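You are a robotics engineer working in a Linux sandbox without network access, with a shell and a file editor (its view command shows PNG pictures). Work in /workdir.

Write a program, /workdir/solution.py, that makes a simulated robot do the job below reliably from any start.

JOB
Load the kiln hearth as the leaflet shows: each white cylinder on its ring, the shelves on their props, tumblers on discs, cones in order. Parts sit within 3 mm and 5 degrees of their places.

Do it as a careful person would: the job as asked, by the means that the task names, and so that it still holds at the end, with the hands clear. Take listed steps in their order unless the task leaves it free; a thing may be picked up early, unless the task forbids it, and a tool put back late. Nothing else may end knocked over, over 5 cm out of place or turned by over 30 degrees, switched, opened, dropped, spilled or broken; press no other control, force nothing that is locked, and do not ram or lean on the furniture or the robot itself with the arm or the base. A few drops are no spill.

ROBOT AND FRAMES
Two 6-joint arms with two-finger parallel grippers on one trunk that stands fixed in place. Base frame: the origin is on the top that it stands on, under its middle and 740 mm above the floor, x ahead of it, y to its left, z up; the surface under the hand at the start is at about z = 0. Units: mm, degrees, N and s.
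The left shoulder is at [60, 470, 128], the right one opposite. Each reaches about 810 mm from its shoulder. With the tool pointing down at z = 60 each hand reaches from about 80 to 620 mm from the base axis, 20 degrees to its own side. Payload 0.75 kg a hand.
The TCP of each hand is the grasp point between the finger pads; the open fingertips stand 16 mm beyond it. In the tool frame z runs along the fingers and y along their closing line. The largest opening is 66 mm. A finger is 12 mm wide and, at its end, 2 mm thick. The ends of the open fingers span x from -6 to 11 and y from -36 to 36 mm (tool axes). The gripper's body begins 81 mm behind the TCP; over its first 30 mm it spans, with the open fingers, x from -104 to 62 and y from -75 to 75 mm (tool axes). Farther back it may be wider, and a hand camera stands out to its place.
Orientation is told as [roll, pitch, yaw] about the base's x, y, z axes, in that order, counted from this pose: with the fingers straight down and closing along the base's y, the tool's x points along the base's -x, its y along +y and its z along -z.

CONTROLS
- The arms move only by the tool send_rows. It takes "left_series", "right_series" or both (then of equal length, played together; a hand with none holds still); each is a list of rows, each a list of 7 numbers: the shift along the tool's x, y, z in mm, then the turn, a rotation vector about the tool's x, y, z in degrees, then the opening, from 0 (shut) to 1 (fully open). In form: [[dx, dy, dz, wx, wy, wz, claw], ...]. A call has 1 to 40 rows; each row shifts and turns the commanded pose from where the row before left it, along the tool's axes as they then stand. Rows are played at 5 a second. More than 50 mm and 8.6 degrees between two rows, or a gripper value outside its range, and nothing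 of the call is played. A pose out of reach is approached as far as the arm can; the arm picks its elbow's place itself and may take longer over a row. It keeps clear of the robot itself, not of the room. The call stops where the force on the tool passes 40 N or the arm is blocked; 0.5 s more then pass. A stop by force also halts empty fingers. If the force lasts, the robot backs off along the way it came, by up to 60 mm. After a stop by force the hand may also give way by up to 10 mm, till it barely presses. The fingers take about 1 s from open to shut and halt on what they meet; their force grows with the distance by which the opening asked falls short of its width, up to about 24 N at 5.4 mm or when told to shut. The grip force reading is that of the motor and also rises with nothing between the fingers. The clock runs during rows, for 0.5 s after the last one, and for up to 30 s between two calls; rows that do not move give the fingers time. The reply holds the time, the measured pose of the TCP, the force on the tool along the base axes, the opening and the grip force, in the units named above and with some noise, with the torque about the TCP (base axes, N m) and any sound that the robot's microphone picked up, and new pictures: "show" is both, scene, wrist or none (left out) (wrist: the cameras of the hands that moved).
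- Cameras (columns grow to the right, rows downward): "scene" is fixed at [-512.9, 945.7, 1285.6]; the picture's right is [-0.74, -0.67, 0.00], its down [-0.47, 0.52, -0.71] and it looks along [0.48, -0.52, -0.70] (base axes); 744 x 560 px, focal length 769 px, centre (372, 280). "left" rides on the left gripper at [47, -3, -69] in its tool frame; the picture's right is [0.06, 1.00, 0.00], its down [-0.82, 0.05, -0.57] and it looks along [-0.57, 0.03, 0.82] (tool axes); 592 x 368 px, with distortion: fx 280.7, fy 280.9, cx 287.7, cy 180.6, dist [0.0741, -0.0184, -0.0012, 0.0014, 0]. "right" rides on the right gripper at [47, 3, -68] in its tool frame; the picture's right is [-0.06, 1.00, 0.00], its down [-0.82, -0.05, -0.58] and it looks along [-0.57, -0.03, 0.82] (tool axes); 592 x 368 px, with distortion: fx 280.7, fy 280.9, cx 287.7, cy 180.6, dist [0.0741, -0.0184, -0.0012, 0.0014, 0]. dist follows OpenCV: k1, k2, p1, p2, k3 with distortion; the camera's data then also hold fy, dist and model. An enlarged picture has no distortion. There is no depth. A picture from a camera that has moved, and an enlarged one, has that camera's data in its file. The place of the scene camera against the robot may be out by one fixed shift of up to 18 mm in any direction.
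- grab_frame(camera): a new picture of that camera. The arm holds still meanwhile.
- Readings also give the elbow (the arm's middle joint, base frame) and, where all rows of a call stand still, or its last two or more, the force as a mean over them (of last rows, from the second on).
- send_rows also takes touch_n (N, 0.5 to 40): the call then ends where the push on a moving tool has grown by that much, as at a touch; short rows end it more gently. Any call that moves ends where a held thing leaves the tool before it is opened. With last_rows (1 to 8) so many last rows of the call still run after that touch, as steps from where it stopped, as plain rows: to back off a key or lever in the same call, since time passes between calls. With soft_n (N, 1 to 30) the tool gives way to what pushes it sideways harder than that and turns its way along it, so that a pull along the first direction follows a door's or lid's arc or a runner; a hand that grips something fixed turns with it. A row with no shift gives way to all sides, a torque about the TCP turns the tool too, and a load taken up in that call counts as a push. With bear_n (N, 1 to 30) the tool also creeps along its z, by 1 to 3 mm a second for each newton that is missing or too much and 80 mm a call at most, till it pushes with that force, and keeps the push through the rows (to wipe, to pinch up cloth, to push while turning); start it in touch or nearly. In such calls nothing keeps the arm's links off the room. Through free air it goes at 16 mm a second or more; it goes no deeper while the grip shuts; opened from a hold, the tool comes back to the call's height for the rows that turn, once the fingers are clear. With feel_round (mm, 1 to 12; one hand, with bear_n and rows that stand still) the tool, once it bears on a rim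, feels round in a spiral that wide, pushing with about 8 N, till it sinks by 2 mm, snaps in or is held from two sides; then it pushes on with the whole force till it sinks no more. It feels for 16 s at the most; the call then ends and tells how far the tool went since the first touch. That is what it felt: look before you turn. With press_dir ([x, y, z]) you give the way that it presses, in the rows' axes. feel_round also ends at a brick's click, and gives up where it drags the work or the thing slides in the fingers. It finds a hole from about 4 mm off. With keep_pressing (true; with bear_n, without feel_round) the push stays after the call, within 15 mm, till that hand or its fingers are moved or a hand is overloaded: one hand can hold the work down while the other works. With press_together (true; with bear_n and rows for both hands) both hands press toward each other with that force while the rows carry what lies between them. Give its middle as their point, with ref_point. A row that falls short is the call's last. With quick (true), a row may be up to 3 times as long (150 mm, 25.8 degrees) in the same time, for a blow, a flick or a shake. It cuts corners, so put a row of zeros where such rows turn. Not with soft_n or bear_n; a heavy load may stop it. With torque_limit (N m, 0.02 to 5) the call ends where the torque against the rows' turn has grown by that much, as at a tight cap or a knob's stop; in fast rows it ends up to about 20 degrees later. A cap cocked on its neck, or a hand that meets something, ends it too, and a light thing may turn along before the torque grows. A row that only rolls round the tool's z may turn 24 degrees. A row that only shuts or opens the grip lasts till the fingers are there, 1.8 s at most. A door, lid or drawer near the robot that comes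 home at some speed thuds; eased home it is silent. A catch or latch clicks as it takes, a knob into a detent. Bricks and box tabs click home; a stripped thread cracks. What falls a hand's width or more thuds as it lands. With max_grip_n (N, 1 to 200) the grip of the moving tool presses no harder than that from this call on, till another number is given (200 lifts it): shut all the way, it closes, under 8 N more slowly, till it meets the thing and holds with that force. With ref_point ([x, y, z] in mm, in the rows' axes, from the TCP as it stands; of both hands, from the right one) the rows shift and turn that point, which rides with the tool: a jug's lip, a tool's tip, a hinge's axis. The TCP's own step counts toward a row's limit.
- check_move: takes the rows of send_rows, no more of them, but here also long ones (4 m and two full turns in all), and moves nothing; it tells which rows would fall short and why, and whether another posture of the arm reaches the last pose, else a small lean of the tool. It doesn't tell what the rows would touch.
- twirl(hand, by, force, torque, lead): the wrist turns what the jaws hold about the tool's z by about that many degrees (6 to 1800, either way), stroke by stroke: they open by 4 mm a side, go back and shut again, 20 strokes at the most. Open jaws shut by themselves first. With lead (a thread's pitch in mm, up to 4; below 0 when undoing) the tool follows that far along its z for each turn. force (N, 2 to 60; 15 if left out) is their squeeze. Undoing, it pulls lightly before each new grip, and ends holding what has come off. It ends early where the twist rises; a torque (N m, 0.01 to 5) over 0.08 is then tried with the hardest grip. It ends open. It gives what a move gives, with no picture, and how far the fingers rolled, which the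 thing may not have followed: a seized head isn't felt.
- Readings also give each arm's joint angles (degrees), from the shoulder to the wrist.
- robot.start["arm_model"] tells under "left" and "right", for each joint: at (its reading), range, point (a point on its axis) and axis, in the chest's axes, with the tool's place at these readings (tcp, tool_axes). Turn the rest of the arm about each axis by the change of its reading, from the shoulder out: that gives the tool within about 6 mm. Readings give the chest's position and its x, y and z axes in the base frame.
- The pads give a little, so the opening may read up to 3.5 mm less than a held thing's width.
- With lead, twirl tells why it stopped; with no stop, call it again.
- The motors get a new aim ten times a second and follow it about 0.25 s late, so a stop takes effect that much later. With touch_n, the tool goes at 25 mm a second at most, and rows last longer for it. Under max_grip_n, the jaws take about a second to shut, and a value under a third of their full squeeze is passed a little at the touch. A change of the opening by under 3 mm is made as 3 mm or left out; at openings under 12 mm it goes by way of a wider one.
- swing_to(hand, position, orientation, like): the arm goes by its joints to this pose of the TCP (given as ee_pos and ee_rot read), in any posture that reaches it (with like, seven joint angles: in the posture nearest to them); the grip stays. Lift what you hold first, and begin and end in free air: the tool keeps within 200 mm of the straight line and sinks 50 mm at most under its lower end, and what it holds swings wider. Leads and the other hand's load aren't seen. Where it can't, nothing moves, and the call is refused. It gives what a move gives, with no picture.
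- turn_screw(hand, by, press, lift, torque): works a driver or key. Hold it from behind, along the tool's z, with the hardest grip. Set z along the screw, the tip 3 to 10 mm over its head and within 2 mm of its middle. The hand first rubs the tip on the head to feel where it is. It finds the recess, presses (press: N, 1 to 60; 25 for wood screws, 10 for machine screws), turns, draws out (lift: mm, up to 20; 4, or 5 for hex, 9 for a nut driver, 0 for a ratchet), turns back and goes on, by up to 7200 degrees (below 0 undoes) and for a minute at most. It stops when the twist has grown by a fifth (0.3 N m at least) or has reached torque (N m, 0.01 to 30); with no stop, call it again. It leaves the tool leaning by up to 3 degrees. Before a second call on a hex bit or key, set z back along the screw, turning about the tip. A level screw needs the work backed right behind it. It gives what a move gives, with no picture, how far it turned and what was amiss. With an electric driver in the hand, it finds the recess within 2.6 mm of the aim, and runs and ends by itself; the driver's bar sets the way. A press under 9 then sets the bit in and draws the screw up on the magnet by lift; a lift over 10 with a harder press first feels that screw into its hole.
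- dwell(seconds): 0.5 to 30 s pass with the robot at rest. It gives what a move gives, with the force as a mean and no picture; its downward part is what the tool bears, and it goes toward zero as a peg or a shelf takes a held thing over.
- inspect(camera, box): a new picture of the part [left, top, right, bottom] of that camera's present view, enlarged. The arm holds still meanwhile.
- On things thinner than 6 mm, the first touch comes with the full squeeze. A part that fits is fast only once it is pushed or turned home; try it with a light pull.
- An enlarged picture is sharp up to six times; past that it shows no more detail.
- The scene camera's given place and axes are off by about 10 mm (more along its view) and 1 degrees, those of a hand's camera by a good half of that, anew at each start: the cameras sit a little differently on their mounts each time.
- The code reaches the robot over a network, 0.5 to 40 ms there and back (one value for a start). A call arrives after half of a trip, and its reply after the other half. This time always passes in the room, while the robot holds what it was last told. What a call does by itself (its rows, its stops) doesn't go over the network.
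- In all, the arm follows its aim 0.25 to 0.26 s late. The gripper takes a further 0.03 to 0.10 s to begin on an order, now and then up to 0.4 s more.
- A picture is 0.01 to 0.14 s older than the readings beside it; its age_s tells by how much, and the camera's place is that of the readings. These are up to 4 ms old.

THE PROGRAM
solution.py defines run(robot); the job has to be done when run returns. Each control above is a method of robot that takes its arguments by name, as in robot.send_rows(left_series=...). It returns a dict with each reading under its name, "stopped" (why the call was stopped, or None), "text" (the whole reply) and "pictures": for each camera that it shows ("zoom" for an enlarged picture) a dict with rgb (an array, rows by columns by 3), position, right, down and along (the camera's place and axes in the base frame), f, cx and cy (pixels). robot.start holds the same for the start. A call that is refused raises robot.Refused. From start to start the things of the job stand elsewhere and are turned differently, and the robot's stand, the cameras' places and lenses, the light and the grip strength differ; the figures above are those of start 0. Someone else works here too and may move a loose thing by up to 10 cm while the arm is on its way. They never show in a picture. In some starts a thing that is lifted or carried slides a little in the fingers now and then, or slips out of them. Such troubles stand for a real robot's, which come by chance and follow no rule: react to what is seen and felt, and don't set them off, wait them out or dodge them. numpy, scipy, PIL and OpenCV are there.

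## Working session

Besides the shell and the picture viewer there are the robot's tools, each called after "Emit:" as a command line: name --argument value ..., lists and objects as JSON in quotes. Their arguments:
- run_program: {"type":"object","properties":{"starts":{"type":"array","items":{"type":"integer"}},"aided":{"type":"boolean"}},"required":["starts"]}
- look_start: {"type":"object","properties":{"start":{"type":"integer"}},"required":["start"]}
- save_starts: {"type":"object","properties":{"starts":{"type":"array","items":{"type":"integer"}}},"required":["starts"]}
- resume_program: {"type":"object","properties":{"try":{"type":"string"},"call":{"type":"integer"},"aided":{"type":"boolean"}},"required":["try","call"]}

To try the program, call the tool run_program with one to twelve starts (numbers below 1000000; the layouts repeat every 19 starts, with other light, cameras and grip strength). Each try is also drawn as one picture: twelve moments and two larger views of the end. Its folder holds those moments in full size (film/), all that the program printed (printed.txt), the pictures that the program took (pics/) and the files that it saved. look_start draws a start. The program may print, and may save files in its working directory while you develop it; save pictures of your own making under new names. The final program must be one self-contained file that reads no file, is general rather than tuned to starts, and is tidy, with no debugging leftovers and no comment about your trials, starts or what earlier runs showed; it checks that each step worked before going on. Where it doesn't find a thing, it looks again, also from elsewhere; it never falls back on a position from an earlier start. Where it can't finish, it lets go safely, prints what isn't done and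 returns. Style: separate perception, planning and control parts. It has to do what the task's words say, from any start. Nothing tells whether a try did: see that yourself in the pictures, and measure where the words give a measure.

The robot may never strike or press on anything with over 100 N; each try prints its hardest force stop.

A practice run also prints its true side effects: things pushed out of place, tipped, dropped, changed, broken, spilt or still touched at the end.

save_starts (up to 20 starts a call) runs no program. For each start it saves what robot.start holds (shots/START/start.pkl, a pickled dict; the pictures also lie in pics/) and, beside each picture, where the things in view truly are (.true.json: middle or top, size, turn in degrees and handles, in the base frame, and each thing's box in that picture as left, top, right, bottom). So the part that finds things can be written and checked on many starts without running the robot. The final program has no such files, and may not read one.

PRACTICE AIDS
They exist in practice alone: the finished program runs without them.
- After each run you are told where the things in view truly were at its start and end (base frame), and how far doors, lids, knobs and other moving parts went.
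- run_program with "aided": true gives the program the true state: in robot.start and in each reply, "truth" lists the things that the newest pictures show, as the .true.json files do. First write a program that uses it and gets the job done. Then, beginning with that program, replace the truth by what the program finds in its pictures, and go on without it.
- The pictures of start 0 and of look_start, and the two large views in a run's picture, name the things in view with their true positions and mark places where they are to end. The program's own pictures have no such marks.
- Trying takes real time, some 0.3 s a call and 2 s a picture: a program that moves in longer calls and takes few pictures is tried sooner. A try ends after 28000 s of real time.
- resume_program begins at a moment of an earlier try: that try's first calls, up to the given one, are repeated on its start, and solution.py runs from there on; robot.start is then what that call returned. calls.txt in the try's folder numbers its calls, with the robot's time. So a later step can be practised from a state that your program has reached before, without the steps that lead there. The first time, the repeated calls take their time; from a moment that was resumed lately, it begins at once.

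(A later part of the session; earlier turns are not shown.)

```bash
cd /workdir; cat src/e2_grasps.py src/e3_transfers.py
```

```text
# ======================================================================================================
# Planning: grasps, and the room that they need
# ======================================================================================================

class Relief:
    """A map of heights that tells quickly how much room there is for a hand coming from above."""

    CELL, ORIGIN, SIZE = 1.5, np.array([-150.0, -960.0]), np.array([700, 1280])
    MARGINS = np.array([0, 1.5, 3, 6, 12])
    UPWARD = 0.4   # a gap above a surface counts as 1 / UPWARD times as wide as one beside it

    def __init__(self, bodies):
        self.heights = np.zeros(self.SIZE, np.float32)
        for body in [*bodies, *GUARDS]:
            for solid in body.shape.solids:
                self.draw(solid, body.pose)
        kernels = [cv2.getStructuringElement(cv2.MORPH_ELLIPSE, (2 * round(margin / self.CELL) + 1,) * 2)
                   for margin in self.MARGINS]
        self.layers = np.array([cv2.dilate(self.heights, kernel).ravel() + np.float32(self.UPWARD * margin)
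                                for kernel, margin in zip(kernels, self.MARGINS)])

    def cells(self, points):
        return np.clip(((points[..., :2] - self.ORIGIN) / self.CELL + 0.5).astype(np.int32), 0, self.SIZE - 1)

    def draw(self, solid, pose):
        cells = self.cells(transform(pose, solid.corners))
        (x0, y0), (x1, y1) = cells.min(0), cells.max(0) + 1
        xs, ys = (np.arange(a, b, dtype=np.float32) * self.CELL + origin
                  for a, b, origin in zip((x0, y0), (x1, y1), self.ORIGIN))
        top, bottom = np.full((2, len(xs), len(ys)), [[[2000]], [[-2000]]], np.float32)
        for nx, ny, nz, offset in solid.planes @ inverse(pose):
            level = -(nx * xs[:, None] + ny * ys + offset - 0.3 * np.hypot(nx, ny)) / (nz if abs(nz) > 1e-4 else 1e-4)
            top, bottom = (np.minimum(top, level), bottom) if nz > -1e-4 else (top, np.maximum(bottom, level))
        patch = self.heights[x0:x1, y0:y1]
        patch[...] = np.maximum(patch, np.where(top >= bottom, top, 0))

    def height(self, points):
        return self.heights[tuple(np.moveaxis(self.cells(points), -1, 0))]

    def room(self, poses, points):
        """For each pose, the margin that the points (one set, or one for each pose) keep from the relief."""
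        rooms = np.zeros(len(poses))
        for first in range(0, len(poses), 400):
            rows = slice(first, first + 400)
            placed = transform_each(poses[rows], points if points.ndim == 2 else points[rows])
            cells = self.cells(placed) @ [self.SIZE[1], 1]
            gaps = np.array([(placed[..., 2] - layer[cells]).min(1) for layer in self.layers])
            shares = np.clip(gaps[:-1] / np.maximum(gaps[:-1] - gaps[1:], 1e-6), 0, 1)
            rooms[rows] = np.diff(self.MARGINS) @ shares
        return rooms

    def free_spots(self, table, radius, near, count):
        """Level spots on the table or on its boards, well spread: roomy ones that are not far from some points."""
        steps = cv2.morphologyEx(self.heights, cv2.MORPH_GRADIENT, np.ones((3, 3), np.uint8)) > 1.0
        level, low = (cv2.distanceTransform((~mask).astype(np.uint8), cv2.DIST_L2, 5) * self.CELL
                      for mask in (steps, self.heights > SLAT_TOP + 1))
        spots = level_grid((340, 0), 260, 640, 10.0)
        cells = tuple(self.cells(spots).T)
        spots[:, 2] = self.heights[cells]
        rooms = np.where((level[cells] > radius + 6) & (low[cells] > radius + 14), np.minimum(low[cells], 90), 0)
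        rooms[table.distance(spots * [1, 1, 0] - 15 * Z) > -14] = 0
        rooms[np.min([np.linalg.norm(spots - shoulder(side), axis=1) for side in SIDES.values()], axis=0) > 600] = 0
        rooms /= 1 + np.linalg.norm(spots[:, None] - near, axis=2).mean(1) / 500
        return spots[[column for _, column in best_ratings(rooms[None], spots, count, 60)]]


def spread_points(shape, spacings, growths):
    """Points on a shape's solids, each solid with its own spacing and grown by its own margin."""
    points = []
    for solid, spacing, growth in zip(shape.solids, spacings, growths):
        _, first = np.unique(np.floor(solid.surface / spacing), axis=0, return_index=True)
        own = np.vstack([solid.corners, solid.surface[first]])
        points.append(own + growth * unit(own - solid.centre))
    return np.vstack(points)


FINGER_POINTS = spread_points(FINGER, (5, 10, 20), (0, 1, 3))
PALM_POINTS = spread_points(PALM, (20, 16, 20, 40), (7, 5, 7, 7))
LINK_POINTS = {index: spread_points(LINKS[index], (60, 60), (12, 12)) for index in (2, 3, 4)}
FINGER_GAP = 5.0       # between each finger and the part on the way down to it
HOVER = 55.0           # how far above a grasp or a place the hand stops to look
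STEEPEST = 58.0        # the tool's largest angle from pointing down
TIGHTEST = 1.0         # the least room between the hand and other things
RELAY_COST = 5.0
SKEWS = (0, 7, -7, 14, -14)
FIRM, GENTLE = 200.0, 4.5   # limits of the grip force in N, for lifting a part and for sliding it


def hand_points(openings):
    fingers = FINGER_POINTS + np.asarray(openings)[:, None, None] / 2 * Y
    palms = np.broadcast_to(PALM_POINTS, (len(fingers), *PALM_POINTS.shape))
    return np.concatenate([fingers, fingers * [1, -1, 1], palms], axis=1)


@dataclass
class Grasps:
    """Poses of the tool in a part's frame, with the width held, the spot touched, a cost and a force for each."""
    tools: np.ndarray
    widths: np.ndarray
    contacts: np.ndarray
    costs: np.ndarray
    forces: np.ndarray

    def __getitem__(self, index):
        return Grasps(*(column[index] for column in vars(self).values()))

    @property
    def openings(self):
        return np.minimum(self.widths + 2 * FINGER_GAP, WIDEST)

    def skewed(self, angle):
        """The same grasps with the tool leaning along its closing line; the part rights itself between the pads."""
        lifts = np.maximum(self.openings / 2 * np.sin(np.radians(abs(angle))) - 2.5, 0)
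        tools = shifted(self.tools, -lifts[:, None] * self.tools[:, :3, 2]) @ motion(np.array([0, 0, 0, angle, 0, 0]), PADS)
        return replace(self, tools=tools)


def grasp_fan(contact, closing, width, cost=0.0, depth=7.0, floor=None):
    """Grasps that close along one line, coming from all round it; the fingertips stay above a floor, if given."""
    for angle in range(0, 360, 10):
        approach = turn(closing * angle) @ -Z
        rotation = np.column_stack([cross(closing, approach), closing, approach])
        tool = make_pose(rotation, contact - rotation @ [1.5, 0, FINGERTIP - depth])
        if floor is not None and approach[2] < 0:
            tool[2, 3] += max(0.0, floor - transform(tool, FINGER.solids[0].corners)[:, 2].min())
        if floor is None or approach[2] < -0.5:
            yield tool, width, contact, cost, FIRM


def cone_fans():
    """Across a face and the opposite edge.

    A lying cone's faces slope too much to lift it by; a gentle grip on them can only slide it. It is lifted from end
    to end or, where it overhangs a step, by the two edges of the face that it lies on.
    """
    def radius(z):
        return np.interp(z, (-30, 30), CONE_RADII)

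    def from_lying(z, closing, width, floor, force):
        return [(inverse(lying) @ tool, width, z * Z, 6.0, force)
                for tool, *_ in grasp_fan(transform(lying, z * Z) * [1, 1, 0], closing, width, depth=0.0, floor=floor)]

    lying, fans = YELLOW.resting(YELLOW.rests[1], 0, 0, 0, 0), []
    for side in (1, -1):
        fans += [grasp_fan(np.array([radius(z) / 4, 0, z]), side * X, 1.5 * radius(z), cost) for z, cost in ((6, 0), (16, 1))]
        fans += [grasp_fan(np.array([-radius(z) / 2, 0, z]), side * Y, 3 ** 0.5 * radius(z), cost, depth=4.5)
                 for z, cost in ((9, 5), (15, 6))]
        fans += [from_lying(0, side * X, 60.0, 1.3, FIRM), from_lying(-8, side * Y, 3 ** 0.5 * radius(-8) - 2, 1.8, GENTLE)]
    return fans


def grasps_of(kind):
    width, length, height = np.ptp(kind.shape.corners, axis=0)
    if kind is DISC:
        fans = [grasp_fan(-1.5 * Z, Y, width, depth=3.0, floor=-2.4)]
    elif kind is SHELF:
        fans = [grasp_fan(0 * Z, X, width, depth=8.0, floor=-9.0)]
    elif kind is PLAQUE:
        fans = [grasp_fan(y * Y, side * X, width, abs(y) / 12, depth=5.0) for y in (0, 15, -15) for side in (1, -1)]
        fans += [grasp_fan(Z, side * X, width, 0.2, depth=3.0, floor=-4.0) for side in (1, -1)]
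    elif kind is PROP:
        fans = [grasp_fan(z * Z, axis, size, cost + extra) for z, cost in ((24, 0.0), (30, 0.8), (12, 0.5), (0, 1.0))
                for axis, size, extra in ((Y, length, 0.0), (X, width, 0.5))]
    elif kind is TILE:
        fans = [grasp_fan(z * Z, axis, size, cost + extra) for z, cost in ((5, 0.0), (11, 0.7), (-9, 1.5))
                for axis, size, extra in ((X, 7.0, 0.0), (Y, length, 2.0))]
    elif kind in CONES:
        fans = cone_fans()
    else:
        fans = [grasp_fan(z * Z, Y, width, cost)
                for z, cost in ((height / 2 - 13, 0.0), (height / 2 - 7, 0.8), (0, 0.8), (13 - height / 2, 1.5))]
    grasps = Grasps(*(np.array(column, float) for column in zip(*itertools.chain(*fans))))
    backs = hand_points(grasps.widths)[:, hand_points([0])[0, :, 2] < -45]
    return grasps[Body(kind.shape, np.eye(4)).distance(transform_each(grasps.tools, backs)).min(1) > 3]


GRASPS = {kind: grasps_of(kind) for kind in KINDS}


def leeway(joints):
    """The joints' room; that of a nearly straight elbow counts for less, as it yields little reach."""
    return np.fmin(joint_room(joints), 0.4 * (joints[:, 2] - USABLE_JOINTS[0, 2]))


def station_costs(model, kind, poses, grasps, relief, start=None):
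    """The cost of each grasp (columns) on the part at each pose (rows), and its best tool pose among the symmetries."""
    turned = poses[:, None] @ kind.symmetries
    approaches = turned[..., 2, :3] @ grasps.tools[:, :3, 2].T
    slopes = np.degrees(np.arcsin(np.clip(np.abs(turned[..., 2, :3] @ grasps.tools[:, :3, 1].T), 0, 1)))
    station, symmetry, grasp = np.nonzero((approaches < -np.cos(np.radians(STEEPEST))) & (slopes < 32))
    tools = turned[station, symmetry] @ grasps.tools[grasp]
    joints = model.rough_joints(tools)
    reach = np.minimum(leeway(joints), leeway(model.rough_joints(shifted(tools, HOVER * Z))))
    station, symmetry, grasp, tools, joints, reach = (a[reach > 1.5] for a in (station, symmetry, grasp, tools, joints, reach))
    levers = np.einsum("kij,kj->ki", turned[station, symmetry, :3, :3], grasps.contacts[grasp] - kind.mass_centre)
    costs = ((angle_between(tools[:, :3, 2], -Z) / 32) ** 2 + (slopes[station, symmetry, grasp] / 12) ** 2
             + (angle_between(tools[:, :3, :3] @ model.mount[:3, 2], -Z) / 62) ** 4 + (7 / reach) ** 2
             + dot(levers[:, :2], levers[:, :2]) / 16 ** 2 + (np.minimum(levers[:, 2], 0) / 10) ** 2)
    if start is not None:
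        costs += travel(start, joints) / 250
    rooms = np.zeros(len(costs))
    for opening in np.unique(grasps.openings[grasp]):
        same = grasps.openings[grasp] == opening
        rooms[same] = relief.room(tools[same], hand_points([opening])[0])
    roomy = rooms > TIGHTEST
    frames = model.frames(joints[roomy])
    for index, points in LINK_POINTS.items():
        rooms[roomy] = np.minimum(rooms[roomy], relief.room(frames[:, index], points))
    costs += np.where(rooms > TIGHTEST, (5.5 / np.maximum(rooms, TIGHTEST)) ** 2, np.inf)
    least = np.full((len(poses), len(grasps.costs)), np.inf)
    best = np.zeros((*least.shape, 4, 4))
    order = np.argsort(-costs)
    least[station[order], grasp[order]], best[station[order], grasp[order]] = costs[order], tools[order]
    return least, best


# ======================================================================================================
# Planning: the transfers that take a part to its place
# ======================================================================================================

@dataclass
class Transfer:
    """One hand takes a part with one grasp and sets it down at a goal; the cost includes what must follow."""
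    thing: Part
    arm: object
    grasp: Grasps
    tool: np.ndarray
    skew: float
    goal: np.ndarray
    final: bool
    cost: float


def way_out(tool):
    """The direction nearest to up in which open fingers slide off a part."""
    return unit(Z - tool[:3, 1] * tool[2, 1])


def lookout(model, tool, opening, obstacles):
    """A pose back from a grasp, from which the hand's camera sees the part and the way down to it is free."""
    hover = shifted(tool, HOVER * way_out(tool))
    for distance, share in itertools.product((110, 80, 140, 55), (0, 0.35, 0.7, 1)):
        pose = shifted(tool, distance * unit((1 - share) * way_out(tool) - share * tool[:3, 2]))
        _, row, depth = transform(inverse(pose @ model.mount), transform(tool, 20 * Z))
        joints = model.joints(straight_line(pose, hover, 15.0))
        if abs(row) < 0.5 * depth and joint_room(joints).min() > 1:
            gaps = arm_clearance(model, joints, opening, obstacles, limit=16)
            if gaps.min() >= gaps[-1] - 1:
                return pose
    return hover


def relay_poses(kind, relief, table, near, downs):
    """Poses in which a part can be set down on free spots."""
    poses = []
    for down in downs:
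        rest = kind.resting(down, 0, 0, 0, 0)
        radius = np.linalg.norm(transform(rest, kind.shape.corners)[:, :2], axis=1).max()
        poses += [kind.resting(down, *spot, yaw) for spot in relief.free_spots(table, radius, near, 16 // len(downs))
                  for yaw in kind.yaws(down, 30)]
    return np.array(poses).reshape(-1, 4, 4)


def overhanging_poses(kind, relief, world):
    """Poses in which a cone lies on a board with its thin half over the edge."""
    lying = kind.resting(kind.rests[1], 0, 0, BOARD_TOP, 0)
    outwards = turn(Z * -np.degrees(np.arctan2(lying[1, 2], lying[0, 2])))
    poses, corners = [], at_height(rectangle(*BOARD_SIZE), 0)
    for board, (start, end) in itertools.product(world.boards, zip(corners, np.roll(corners, -1, 0))):
        axes = np.column_stack([cross(unit(end - start), Z), unit(end - start), Z])
        poses += [board.pose @ make_pose(axes @ outwards, spot) @ lying for spot in along(start, end, 28.0)]
    poses = np.array(poses)
    return poses[(relief.room(shifted(poses, 5 * Z), kind.shape.solids[0].surface) > 11)
                 & (world.table.distance(poses[:, :3, 3] * [1, 1, 0] - 15 * Z) < -14)]


def pick_costs(arm, thing, relief):
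    """For each grasp on a part: its cost, the tool's pose and its skew, which is tried if nothing else is easy."""
    grasps, options = GRASPS[thing.kind], []
    for skew in SKEWS:
        costs, tools = station_costs(arm.model, thing.kind, thing.pose[None], grasps.skewed(skew), relief, arm.joints)
        options.append((costs[0] + 0.9 * abs(skew), tools[0], np.full(len(grasps.costs), skew)))
        if options[0][0].min() < 15 or thing.kind in (DISC, SHELF):
            break
    columns = [np.array(column) for column in zip(*options)]
    return [column[columns[0].argmin(0), np.arange(len(grasps.costs))] for column in columns]


def plan_placing(arm, thing, width, goals, relief):
    """The best of the goals for a part as it lies in the fingers, turned as suits the hand.

    Also returns from how high the part has to be let go, if the fingertips would touch down before it.
    """
    grip = inverse(thing.pose) @ arm.tool
    grasp = Grasps(grip[None], np.array([width]), transform(grip, PADS)[None], np.zeros(1), np.array([FIRM]))
    for drop in (0.0, 1.5, 3.0, 4.5):
        costs, tools = station_costs(arm.model, thing.kind, shifted(goals, drop * Z), grasp, relief, arm.joints)
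        if costs.min(initial=np.inf) < np.inf:
            return shifted(tools[costs.argmin(), 0] @ inverse(grip), -drop * Z), drop
    raise Trouble(f"the {thing.kind.name} can't be set down as it is held")


class Planner:
    """Chooses the next transfer, and shuns those that have failed."""

    def __init__(self, world, arms):
        self.world, self.arms = world, arms
        self.failures = []   # transfers, each with how much it counts against its grasp

    def penalties(self, kind):
        """For each arm and grasp, a cost that grows ever faster with the failures of grasps like it."""
        grasps = GRASPS[kind]
        counts = np.zeros((len(self.arms), len(grasps.costs)))
        for failed, weight in self.failures:
            if failed.thing.kind is kind:
                angles = angle_between(grasps.tools[:, :3, 2], failed.grasp.tools[:3, 2])
                alike = np.exp(-(angles / 15) ** 2) * (np.abs(grasps.widths - failed.grasp.widths) < 1)
                counts += weight * np.outer([1.0 if arm is failed.arm else 0.4 for arm in self.arms], alike)
        return 2 * counts + 3 * counts ** 2

    def transfer(self, thing, target, ignored=()):
        """The first transfer of the best way that brings a part to the target; with none, to any free spot.

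        A way is one transfer, or leads over one or two free spots where the part is taken anew.
        """
        kind, grasps, relief = thing.kind, GRASPS[thing.kind], Relief(self.world.bodies(thing, *ignored))
        everything = np.tile(grasps.forces == FIRM, (len(self.arms), 1))
        handling = np.where(everything, grasps.costs + self.penalties(kind), np.inf)

        def costs_at(poses, wanted):
            costs = np.full((len(poses), *wanted.shape), np.inf)
            for index, arm in enumerate(self.arms):
                costs[:, index, wanted[index]] = station_costs(arm.model, kind, poses, grasps[wanted[index]], relief)[0]
            return costs

        def cheapest(totals, goals, final):
            goal, arm, grasp = np.unravel_index(totals.argmin(), totals.shape)
            return Transfer(thing, self.arms[arm], grasps[grasp], tools[arm, grasp], skews[arm, grasp],
                            goals[goal], final, totals.min())

        picks, tools, skews = (np.array(column) for column in zip(*(pick_costs(arm, thing, relief) for arm in self.arms)))
        picks, ends = picks + handling, [thing.pose] if target is None else [thing.pose, target]
        places = np.full(picks.shape, np.inf) if target is None else costs_at(target[None], everything)[0]
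        best = cheapest((picks + places)[None], [target], True)
        least = picks.min() + (0 if target is None else (places + handling).min() + RELAY_COST)
        for downs in ([-Z], kind.rests[:2]):
            if least == np.inf or best.cost < least + (1.5 if len(downs) == 1 else 15):
                break
            relays = relay_poses(kind, relief, self.world.table, np.array(ends)[:, :3, 3], downs)
            if kind in CONES and len(downs) > 1:
                relays = np.vstack([relays, overhanging_poses(kind, relief, self.world)])
            if len(relays):
                wanted = (picks < picks.min() + 8) | (places < places.min() + 5) if len(downs) == 1 else everything
                stations = costs_at(relays, wanted)
                onward = np.linalg.norm(relays[:, None, :3, 3] - np.array(ends)[:, :3, 3], axis=2).sum(1) / 500
                if target is not None:
                    last = (stations + places + handling).min((1, 2)) + RELAY_COST
                    arrivals = (stations + last[:, None, None]).min(0)
                    onward += np.minimum(last, (stations + arrivals + handling).min((1, 2)) + RELAY_COST)
                best = min(best, cheapest(picks + stations + onward[:, None, None], relays, False), key=lambda t: t.cost)
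        return best

    def slide(self, thing):
        """The transfer that slides a part along its level to where it is easiest to lift; None if there is none."""
        kind, grasps, relief = thing.kind, GRASPS[thing.kind], Relief(self.world.bodies(thing))
        gentle, points = grasps.forces == GENTLE, thing.shape.solids[0].surface
        shifts = np.arange(15, 95, 15)[:, None, None] * at_height(polygon(1, 16), 0)
        poses = np.array([shifted(thing.pose, shift) for shift in shifts.reshape(-1, 3)])
        free = (relief.room(shifted(poses, 3 * Z), points) > 3) & (relief.height(poses[:, :3, 3]) == relief.height(thing.position))
        lifts = np.min([station_costs(arm.model, kind, poses, grasps[~gentle], relief)[0].min(1) for arm in self.arms], axis=0)
        plans = []
        for arm, penalties in zip(self.arms, self.penalties(kind)):
            picks, tools, skews = pick_costs(arm, thing, relief)
            on_way = station_costs(arm.model, kind, poses, grasps, relief)[0] + np.where(free[:, None] & gentle, 0, np.inf)
            worst = np.maximum.accumulate(on_way.reshape(len(shifts), -1)).reshape(on_way.shape)
            totals = picks + penalties + worst + (lifts + np.linalg.norm(shifts, axis=2).ravel() / 30)[:, None]
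            goal, grasp = np.unravel_index(totals.argmin(), totals.shape)
            plans.append(Transfer(thing, arm, grasps[grasp], tools[grasp], skews[grasp], poses[goal], False, totals.min()))
        return min((plan for plan in plans if plan.cost < np.inf), key=lambda plan: plan.cost, default=None)

    def with_clearing(self, transfer, target, kept=()):
        """The transfer, or one that takes a neighbour out of its way if that is worth it."""
        thing = transfer.thing
        spots = np.array([thing.position] if target is None else [thing.position, target[:3, 3]])
        gaps = {other: other.distance(spots).min() - thing.shape.bounds[1]
                for other in self.world.loose if other is not thing and other not in kept}
        near = sorted((other for other in gaps if gaps[other] < 70), key=gaps.get)
        if transfer.cost < 12 or not near or self.transfer(thing, target, near).cost + 9 >= transfer.cost:
            return transfer
        costs = {other: self.transfer(thing, target, [other]).cost for other in near[:4]}
        for other in sorted(costs, key=costs.get):
            clearing = self.transfer(other, None)
            if not kept:
                clearing = self.with_clearing(clearing, None, [thing])
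            if clearing.cost < np.inf and (transfer.cost == np.inf or clearing.cost + costs[other] < transfer.cost):
                return clearing
        return transfer

    def topmost(self, thing):
        """The part itself or, if others lie over it, the one of them that has to go first."""
        lifted = [part(thing.kind, shifted(thing.pose, height * Z)) for height in (8, 25, 50)]
        over = [other for other in self.world.parts if other.position[2] > thing.position[2] + 2
                and other not in self.world.riders(thing) and any(overlap(body, other, 2.5) for body in lifted)]
        return self.topmost(max(over, key=lambda other: other.position[2])) if over else thing

    def options(self, slot):
        """Parts, each with the pose that it has to be taken to (None: out of the way), to get on with a slot."""
        place = part(slot.kind, self.world.target(slot))
        there = [thing for thing in self.world.loose if overlap(part(slot.kind, shifted(place.pose, 2 * Z)), thing, -3.0)]
        if self.topmost(place) not in [place, *there]:
            return [(self.topmost(place), None)]
        strangers = [thing for thing in there if thing.kind is not slot.kind or len(there) > 1]
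        things = strangers or there or [thing for thing in self.world.loose if thing.kind is slot.kind]
        return [(top, place.pose if top is thing and not strangers else None)
                for thing in things for top in [self.topmost(thing)]]

    def next_transfer(self, slot):
        """The transfer that brings a slot nearer to being loaded; None if there is none."""
        plans = [(self.transfer(thing, target), target) for thing, target in self.options(slot)]
        for transfer, target in sorted(plans, key=lambda plan: plan[0].cost + 10 * (plan[1] is None)):
            transfer = self.with_clearing(transfer, target)
            if transfer.cost < np.inf:
                return transfer
        return next(filter(None, (self.slide(transfer.thing) for transfer, _ in plans)), None)
```

```bash
cd /workdir; cat src/b2_things.py src/d3_tracking.py
```

```text
# ======================================================================================================
# Models: the things of the job, and the leaflet's plan
# ======================================================================================================

HEARTH_TOP, POCKET_DEPTH = 46.0, 5.0
RINGS = {"wide": (31, 43, 0), "narrow": (21, -43, 40), "medium": (26, -43, -34)}
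POCKETS = [(x, y) for x in (43, -43) for y in (94, -94)]
BOARD_SIZE, BOARD_TOP, SLAT_TOP = (290, 260), 9.0, 17.0
SOCKETS, SOCKET_DEPTH, SOCKET_PLAY = (34, 0, -34), 9.0, 0.6
CONE_RADII = (10.4, 3.95)
TOLERANCE = np.array([3.0, 5.0])   # mm and degrees


def hearth_shape():
    """The hearth; its x points to the rear, its origin lies on the table under the plate's middle."""
    shape = Shape(3.0).add_box(rectangle(176, 250), 26, HEARTH_TOP, 0, (0, 1, 1))
    for radius, x, y in RINGS.values():
        shape.add_ring(radius, 1.8, x, y, HEARTH_TOP)
    for x, y in POCKETS:
        shape.add_recess(rectangle(58.5, 30.4, x, y), HEARTH_TOP, 0.5)
    shape.solids += [block((-90, -127, 0), (90, 127, 26)), block((-120, -50, 5), (-90, 50, 22))]
    return shape


def plaque_shape():
    shape = Shape(2.0).add_box(rectangle(29.7, 99.7), -7, 7)
    for y in SOCKETS:
        shape.add_recess(polygon(12.0, 3, 0, y), 6, 1.0)   # the lower edge of its bevel
    return shape


def tile_shape():
    shape = Shape(2.0).add_box(rectangle(33.8, 35.9), -35, -28.2, 1.2, (0.3, 0.3, 1), Shape.ROUND)
    shape.add_box(rectangle(7.1, 35.9), -28.2, -11, 1.2, (0, 0.3, 0), Shape.ROUND)
    return shape.add_box(rectangle(7.2, 35.9), -11, 19, 1.2, (0.7, 1, 1), Shape.ROUND)


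def shelf_shape():
    shape = Shape(4.0).add_box(rectangle(58, 226), -5, 5, (1, 0, 1))
    shape.samples[np.abs(shape.samples[:, 3]) > 0.5, 16] *= 3   # the short edges alone fix it lengthwise
    return shape


def cone_shape():
    base, top = (at_height(polygon(radius, 3), z) for radius, z in zip(CONE_RADII, (-30, 30)))
    return Shape(2.0).add_prism(base, top, 0, (0.7, 1, 1))


def board_shape(with_rack):
    shape = Shape(5.0).add_box(rectangle(*BOARD_SIZE), 0, BOARD_TOP, 0, (0.3, 0, 1))
    if with_rack:
        shape.add_box(rectangle(34, 124, -116, -60), BOARD_TOP, 17, 0, (0.3, 0, 1))
    else:
        for y in (80, -80):
            shape.add_box(rectangle(160, 12, 58, y), BOARD_TOP, SLAT_TOP, 0, (0, 0, 0.3))
    return shape


def leaflet_shape():
    """The leaflet on its stand; the origin is the middle of its lower edge."""
    side = np.array([[0, 0, 0], [188, 0, 0], [166, 0, 252]], float)
    shape = solids_shape(Solid(np.vstack([side + Y * 210, side - Y * 210])))
    corners = [side[0] + Y * 210, side[0] - Y * 210, side[2] - Y * 210, side[2] + Y * 210]
    face = unit(cross(corners[1] - corners[0], corners[2] - corners[1]))
    for start, end in zip(corners, corners[1:] + corners[:1]):
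        tangent = unit(end - start)
        shape.add_edge(along(start, end, 6.0), tangent, face, face, bright=cross(face, tangent))
    return shape


HEARTH = hearth_shape()
BOARDS = {1: board_shape(False), -1: board_shape(True)}
LEAFLET = leaflet_shape()
TABLETOP = Shape(8.0).add_box(rectangle(800, 1400), -30, 0, 0, (0, 0, 1))
WALLS = solids_shape(block((400, -900, 0), (600, 900, 1200)), block((-600, -900, 0), (600, -700, 1200)))
GROUND = Body(solids_shape(block((-2000, -2000, -100), (2000, 2000, 0))), np.eye(4))


@dataclass(eq=False)
class Kind:
    """A kind of part, in the frame in which it is loaded: z up, x to the hearth's rear."""
    name: str
    shape: Shape
    tint: tuple            # log(red / green) and log(blue / green), less those of the grey table
    turns: int             # it looks the same after 1 / turns of a turn about its z; 0 for a round part
    rests: tuple = (-Z,)   # the directions that can point down when it lies at rest, the usual one first
    flips: bool = False    # it looks the same upside down
    mottle: float = 0.0    # how far its tint varies from spot to spot

    @cached_property
    def symmetries(self):
        count = self.turns or 24
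        spins = [make_pose(turn(Z * 360 * i / count)) for i in range(count)]
        return np.array(spins + [spin @ make_pose(turn(X * 180)) for spin in spins if self.flips])

    @cached_property
    def mass_centre(self):
        grid = np.array(list(itertools.product(*np.linspace(self.shape.corners.min(0), self.shape.corners.max(0), 24).T)))
        return Z * grid[Body(self.shape, np.eye(4)).distance(grid) < 0.01, 2].mean()

    def resting(self, down, x, y, level, yaw):
        """The pose in which it lies on a level with the given direction down."""
        axis = cross(down, -Z) if abs(down[2]) < 0.999 else X
        rotation = turn(Z * yaw) @ turn(unit(axis) * angle_between(down, -Z))
        return make_pose(rotation, (x, y, level + (self.shape.corners @ down).max()))

    def yaws(self, down, step):
        """The yaws at which it looks different, when it lies with the given direction down."""
        same = sum(angle_between(symmetry[:3, :3] @ down, down) < 1 for symmetry in self.symmetries)
        return np.linspace(0, 360 / same, 1 if same > 6 else int(np.ceil(360 / same / step)), endpoint=False)


def leaning(towards, angle):
    """The direction that points down in a part that leans by the angle."""
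    return np.sin(np.radians(angle)) * towards - np.cos(np.radians(angle)) * Z


def cup(name, diameter, height, tint):
    return Kind(name, Cylinder(diameter / 2, height, 2.0, 1.8, 3.4, 7.0), tint, 0, (-Z, X, leaning(X, 15), Z))


def cone(name, tint):
    return Kind(name, cone_shape(), tint, 3, (-Z, unit([-60, 0, 3.22]), leaning(-X, 25), leaning(-X, 55)))


WHITE = (0.04, -0.02)
WIDE = cup("wide cylinder", 56, 48, WHITE)
MEDIUM = cup("medium cylinder", 46, 54, WHITE)
NARROW = cup("narrow cylinder", 36, 60, WHITE)
GREEN = cup("green tumbler", 42, 52, (-0.21, -0.15))
BLUE = cup("blue tumbler", 42, 52, (-0.24, 0.34))
PROP = Kind("prop", Shape().add_box(rectangle(54, 26), -37.5, 37.5, (1, 0, 1)), (0.21, -0.31), 2,
            (-Z, Y, leaning(Y, 22), leaning(X, 16), X), True)
SHELF = Kind("shelf", shelf_shape(), (0.04, -0.15), 2, (-Z, Z), True, 0.08)
DISC = Kind("disc", Cylinder(25.96, 8, 1.0, 1.0), (0.52, -0.31), 0, (-Z, Z, leaning(X, 15), leaning(X, 40)), True)
PLAQUE = Kind("plaque", plaque_shape(), (0.01, 0.02), 1, (-Z, X, -X, leaning(X, 18), leaning(-X, 18), Z))
TILE = Kind("tile", tile_shape(), (0.47, -0.18), 2, (-Z, unit([47.2, 0, 13.3]), leaning(Y, 15), leaning(X, 15), Y))
YELLOW = cone("yellow cone", (0.12, -0.76))
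PINK = cone("pink cone", (0.43, 0.11))
PURPLE = cone("purple cone", (0.22, 0.47))
CONES = [YELLOW, PINK, PURPLE]
KINDS = [WIDE, MEDIUM, NARROW, GREEN, BLUE, PROP, SHELF, DISC, PLAQUE, TILE, *CONES]
COUNTS = {kind: {PROP: 4, SHELF: 2, DISC: 2}.get(kind, 1) for kind in KINDS}


@dataclass(eq=False)
class Part(Body):
    """A body of a kind."""
    kind: Kind = None


def part(kind, pose):
    return Part(kind.shape, pose, kind)


def twins(thing):
    """A cone's mirror images in its faces share many edges with it; these are the ones that would lean less than it."""
    def lean(pose):
        return min(angle_between(-(pose @ thing.kind.symmetries)[:, 2, :3], down).min() for down in thing.kind.rests[:2])

    if thing.kind not in CONES:
        return []
    foot, top = (np.array([-radius / 2, 0, z]) for radius, z in zip(CONE_RADII, (-30, 30)))
    images = thing.pose @ thing.kind.symmetries @ motion(np.append(np.zeros(3), 180 * unit(top - foot)), foot)
    return [part(thing.kind, pose) for pose in images if lean(pose) < lean(thing.pose) - 2]


@dataclass(eq=False)
class Slot:
    """A place in the leaflet: its pose in the hearth's frame, and the places that it rests on."""
    name: str
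    kind: Kind
    pose: np.ndarray
    bases: tuple = ()
    depth: float = 0.0   # of the recess that it goes into

    @property
    def level(self):
        return transform(self.pose, self.kind.shape.corners)[:, 2].min()


def leaflet_plan():
    """The places in the order of the leaflet's steps."""
    def slot(name, kind, x, y, level, bases=(), depth=0.0):
        return Slot(name, kind, kind.resting(-Z, x, y, level - depth, 0), tuple(bases), depth)

    def top(base):
        return transform(base.pose, base.kind.shape.corners)[:, 2].max()

    rows, sides = {"rear": 43, "front": -43}, {"left": 1, "right": -1}
    cups = [slot(kind.name, kind, *RINGS[ring][1:], HEARTH_TOP)
            for ring, kind in (("narrow", NARROW), ("wide", WIDE), ("medium", MEDIUM))]
    props = {(row, side): slot(f"{row} {side} prop", PROP, x, 94 * sides[side], HEARTH_TOP, (), POCKET_DEPTH)
             for side in ("right", "left") for row, x in rows.items()}
    rear, front = (slot(f"{row} shelf", SHELF, x, 0, top(props[row, "left"]), [props[row, side] for side in sides])
                   for row, x in rows.items())
    discs = [slot(f"{side} disc", DISC, 43, 55 * sign, top(rear), [rear]) for side, sign in sides.items()]
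    tumblers = [slot(kind.name, kind, *disc.pose[:2, 3], top(disc), [disc]) for kind, disc in zip((GREEN, BLUE), discs)]
    plaque = slot("plaque", PLAQUE, -43, 40, top(front), [front])
    tile = slot("tile", TILE, -43, -65, top(front), [front])
    cones = [slot(kind.name, kind, -43, 40 + y, top(plaque), [plaque], SOCKET_DEPTH)
             for kind, y in zip(CONES, SOCKETS)]
    return [*cups, *props.values(), rear, front, *discs, *tumblers, plaque, tile, *cones]


PLAN = leaflet_plan()
LEVELS = {kind: np.array([0, BOARD_TOP, SLAT_TOP, *(slot.level for slot in PLAN if slot.kind in (kind, WIDE, DISC))])
          for kind in KINDS}


# ======================================================================================================
# Perception: what is known of the table, and keeping it up to date
# ======================================================================================================

UNSURVEYED = Body(solids_shape(block((-100, -900, 0), (900, 900, 110)), block((500, -350, 0), (900, 350, 330)),
                               block((660, -900, 0), (900, 900, 1200)), block((-600, 582, 0), (900, 900, 1200)),
                               block((-600, -900, 0), (900, -582, 1200))), np.eye(4))


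def nearest_symmetry(kind, pose, other):
    """Of the poses that look the same as the first, the one that is turned least from the other."""
    poses = pose @ kind.symmetries
    best = poses[np.einsum("kij,ij->k", poses[:, :3, :3], other[:3, :3]).argmax()]
    return best if kind.turns else best @ flat_pose(0, 0, 0, yaw_of(inverse(best) @ other))


def seated(thing, slight=2.2):
    """A resting part's pose, rid of the slight tilt and the slight gap to a level that only measuring gave it."""
    pose, axis = thing.pose, thing.pose[:3, 2] * np.sign(thing.pose[2, 2])
    if angle_between(axis, Z) < slight:
        pose = motion(np.append(np.zeros(3), unit(cross(axis, Z)) * angle_between(axis, Z)), thing.position) @ pose
    gap = min(LEVELS[thing.kind] - transform(pose, thing.shape.corners)[:, 2].min(), key=abs)
    return shifted(pose, gap * Z) if abs(gap) < 4.6 else pose


def misplacement(thing, target):
    """How far a part is from a pose: in mm and in degrees."""
    twist = twist_between(nearest_symmetry(thing.kind, target, thing.pose), thing.pose)
    return np.linalg.norm(twist[:3]), np.linalg.norm(twist[3:])


class World:
    """The fixtures, the parts whose places are known, and which of those are loaded."""

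    def __init__(self):
        self.hearth = self.table = None
        self.boards, self.fixtures, self.clutter = [], [UNSURVEYED], []
        self.parts, self.loaded, self.forgotten = [], {}, []

    def bodies(self, *without):
        things = [*STAND, *self.fixtures, *self.clutter, *self.boards, self.hearth, *self.parts]
        return [body for body in things if body is not None and body not in without]

    @property
    def load(self):
        """The hearth, and the loaded parts whose bases are loaded too."""
        return [self.hearth, *(thing for slot, thing in self.loaded.items() if self.loaded.keys() >= {*slot.bases})]

    @property
    def loose(self):
        return [thing for thing in self.parts if thing not in self.loaded.values()]

    @property
    def supports(self):
        return [*self.boards, *(body for body in self.load if body.shape in (HEARTH, SHELF.shape))]

    @property
    def missing(self):
        counts = {kind: count - sum(thing.kind is kind for thing in self.parts) for kind, count in COUNTS.items()}
        return {kind: count for kind, count in counts.items() if count}

    @property
    def hints(self):
        """The missing parts, as they were last seen."""
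        return [thing for thing in self.forgotten[-8:] if thing.kind in self.missing]

    def riders(self, thing):
        """The loaded parts that stay in a part while it is set right."""
        return [other for other in self.loaded.values() if thing.kind is PLAQUE and other.kind in CONES]

    def places(self, slot):
        """A slot's pose on the hearth, and on the part that it rests on as that truly lies; a socket has only that."""
        on_hearth = self.hearth.pose @ slot.pose
        if len(slot.bases) != 1 or slot.bases[0] not in self.loaded:
            return on_hearth, on_hearth
        base = slot.bases[0]
        on_base = nearest_symmetry(base.kind, self.loaded[base].pose, on_hearth) @ inverse(base.pose) @ slot.pose
        return on_base if slot.depth else on_hearth, on_base

    def target(self, slot):
        return blend(*self.places(slot), 0.5)

    def error(self, slot, thing):
        """The largest share of the tolerance by which a part, or a socket in it, is off a place of the slot."""
        errors = [misplacement(thing, place) / TOLERANCE for place in self.places(slot)]
        if slot.kind is PLAQUE:
            sockets = np.outer(SOCKETS, Y)
            offsets = transform(thing.pose, sockets) - transform(self.hearth.pose @ slot.pose, sockets)
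            errors += [[(np.linalg.norm(offsets, axis=1).max() + SOCKET_PLAY) / TOLERANCE[0], 0]]
        return np.max(errors)

    def trim_clutter(self, margin):
        """Take in the clutter's outlines, which are drawn generously."""
        for body in self.clutter:
            solid = body.shape.solids[0]
            shares = np.maximum(1 - 2 * margin / np.ptp(solid.corners, axis=0), 0.3)
            body.shape = solids_shape(Solid(solid.centre + shares * (solid.corners - solid.centre)))

    def add(self, thing):
        """Note a part, which may have been taken for clutter so far."""
        self.parts.append(thing)
        self.clutter = [body for body in self.clutter if thing.distance(body.shape.solids[0].centre[None])[0] > 10]

    def unload(self, thing):
        self.loaded = {slot: other for slot, other in self.loaded.items() if other is not thing}

    def forget(self, thing):
        self.unload(thing)
        self.parts.remove(thing)
        self.forgotten.append(thing)


def tool_spread(tool, spread):
    """The covariance of a twist whose standard deviations are given along a tool's axes."""
    axes = np.kron(np.eye(2), tool[:3, :3])
    return axes @ np.diag(np.square(spread)) @ axes.T


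def fit_held(views, thing, tool, first_grip, others):
    """Fit a part in the fingers: as it lay before, unless it has clearly slid, swung or rolled between them."""
    pivot = transform(tool, PADS)

    def fit_from(twist, spread, reach):
        start = motion(twist, pivot)
        fit = register(views, [Body(thing.shape, start @ thing.pose)], pivot, tool_spread(tool, spread), reach, others)
        fit.shift = fit.shift @ start
        return fit

    loose, slides = (3, 0.7, 3, 1.5, 6, 3), [np.zeros(3), 8 * Z, 16 * Z, 8 * X, -8 * X]
    steady = fit_from(np.zeros(6), (0.03,) * 6, 0.0)
    fits = [fit_from(np.zeros(6), loose, reach) for reach in (1.5, 4.0)]
    fits.append(fit_from(twist_between(np.eye(4), tool @ inverse(thing.pose @ first_grip), pivot), loose, 1.5))
    if thing.kind in CONES:
        fits += [fit_from(np.append(np.zeros(3), roll * thing.pose[:3, 2]), (2, 2, 2, 6, 6, 6), 3.0) for roll in (0, 30, -30)]
    for swings in ((0,), (12, -12), (25, -25), (45, -45), (70, -70)):
        if max(fit.support for fit in [steady, *fits]) < 0.55:
            fits += [fit_from(np.append(tool[:3, :3] @ slide, tool[:3, 1] * swing), loose, 6.0)
                     for slide in slides for swing in swings]
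    moved = max(fits, key=lambda fit: fit.evidence * fit.support ** 2)
    clearly = moved.merit > steady.merit + 3 + 0.12 * steady.expected and moved.support > steady.support + 0.08
    log(f"   held steady {steady.support:.2f}/{steady.evidence:.0f} moved {moved.support:.2f}/{moved.evidence:.0f}", twist_between(np.eye(4), inverse(tool) @ moved.shift @ tool, 9 * Z), "TAKEN" if clearly else "")  # dev
    return moved if clearly else steady


def doubt(fit, spread):
    """The covariance that a fit leaves of a prior one, with a floor for the errors of the models."""
    return np.linalg.inv(fit.information + np.linalg.inv(spread)) + np.diag(np.repeat([0.25, 0.1], 3) ** 2)


def line_up(views, bodies, pivot, spread, reach, others):
    """Correct the pose of a camera by its views of bodies whose places are known."""
    fit = register(views, bodies, pivot, spread, reach, others)
    if fit.support < 0.45:
        fit.shift, fit.information = np.eye(4), np.zeros((6, 6))
    for view in views:
        view.move(inverse(fit.shift) @ view.pose)
    return fit


def fit_resting(views, thing, others, reach):
    """Fit a part at rest: as it is thought to lie, unless it fits as well upright, or clearly better otherwise."""
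    def fit_from(pose, reach, sink, lean):
        fit = register(views, [Body(thing.shape, pose)], thing.position, (5, 5, sink, lean, lean, 8), reach, others, play=0.25)
        fit.shift = fit.shift @ pose @ inverse(thing.pose)
        return fit

    tilt = angle_between(thing.pose[:3, 2] * np.sign(thing.pose[2, 2]), Z)
    lean = 0.15 if tilt < 0.5 else 1.0
    best = fit_from(thing.pose, 1.5, 1.0, lean)
    trials = [(thing.pose, 4.0, 1.0, lean, 0.02), (thing.pose, reach, 1.0, lean, 0.05), (thing.pose, reach, 3.0, 6.0, 0.14)]
    if 0.5 < tilt < 15:
        trials.append((seated(thing, 15), reach, 1.0, 0.15, -0.02))
    trials += [(twin.pose, 3.0, 1.0, 1.0, 0.05) for twin in twins(thing)]
    for *start, margin in trials:
        fit = fit_from(*start)
        if fit.merit > best.merit + margin * best.expected:
            best = fit
    return best


def still_there(views, thing, others):
    """Whether the views leave it likely that a part is at its place; the first view, if clear, refines the place."""
    fits = [register([view], [thing], thing.position, (4, 4, 1.5, 1, 1, 4), 7.0, others, play=0.5) for view in views]
    log(f"     near {thing.kind.name}", *[f"{f.support:.2f}/{f.expected:.0f} {twist_between(thing.pose, f.shift @ thing.pose)[:3]}" for f in fits])  # dev
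    if fits[0].support > 0.66 and fits[0].evidence > 50:
        thing.pose = seated(part(thing.kind, fits[0].shift @ thing.pose))
    telling = [fit for fit in fits if fit.expected > 30]
    return not telling or max(fit.support for fit in telling) > 0.35


def measure_loaded(views, world, slot):
    """Measure a loaded part anew, if the views show enough of it; returns its error, which is infinite if it is gone."""
    thing = world.loaded[slot]
    others = world.bodies(thing)
    views, pose = showing(views, thing, others), thing.pose
    fit = fit_resting(views, thing, others, 6.0)
    if fit.support < 0.7:
        placed = part(thing.kind, nearest_symmetry(thing.kind, world.target(slot), pose))
        second = fit_resting(views, placed, others, 6.0)
        if second.merit > fit.merit + 0.03 * fit.expected:
            fit, pose = second, placed.pose
    log(f"  check {slot.name} {world.error(slot, part(thing.kind, seated(part(thing.kind, fit.shift @ pose)))):.2f} sup {fit.support:.2f}/{fit.expected:.0f}")  # dev
    if fit.expected > 65:
        if fit.support < 0.43:
            return np.inf
        thing.pose = seated(part(thing.kind, fit.shift @ pose))
    return world.error(slot, thing)
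```

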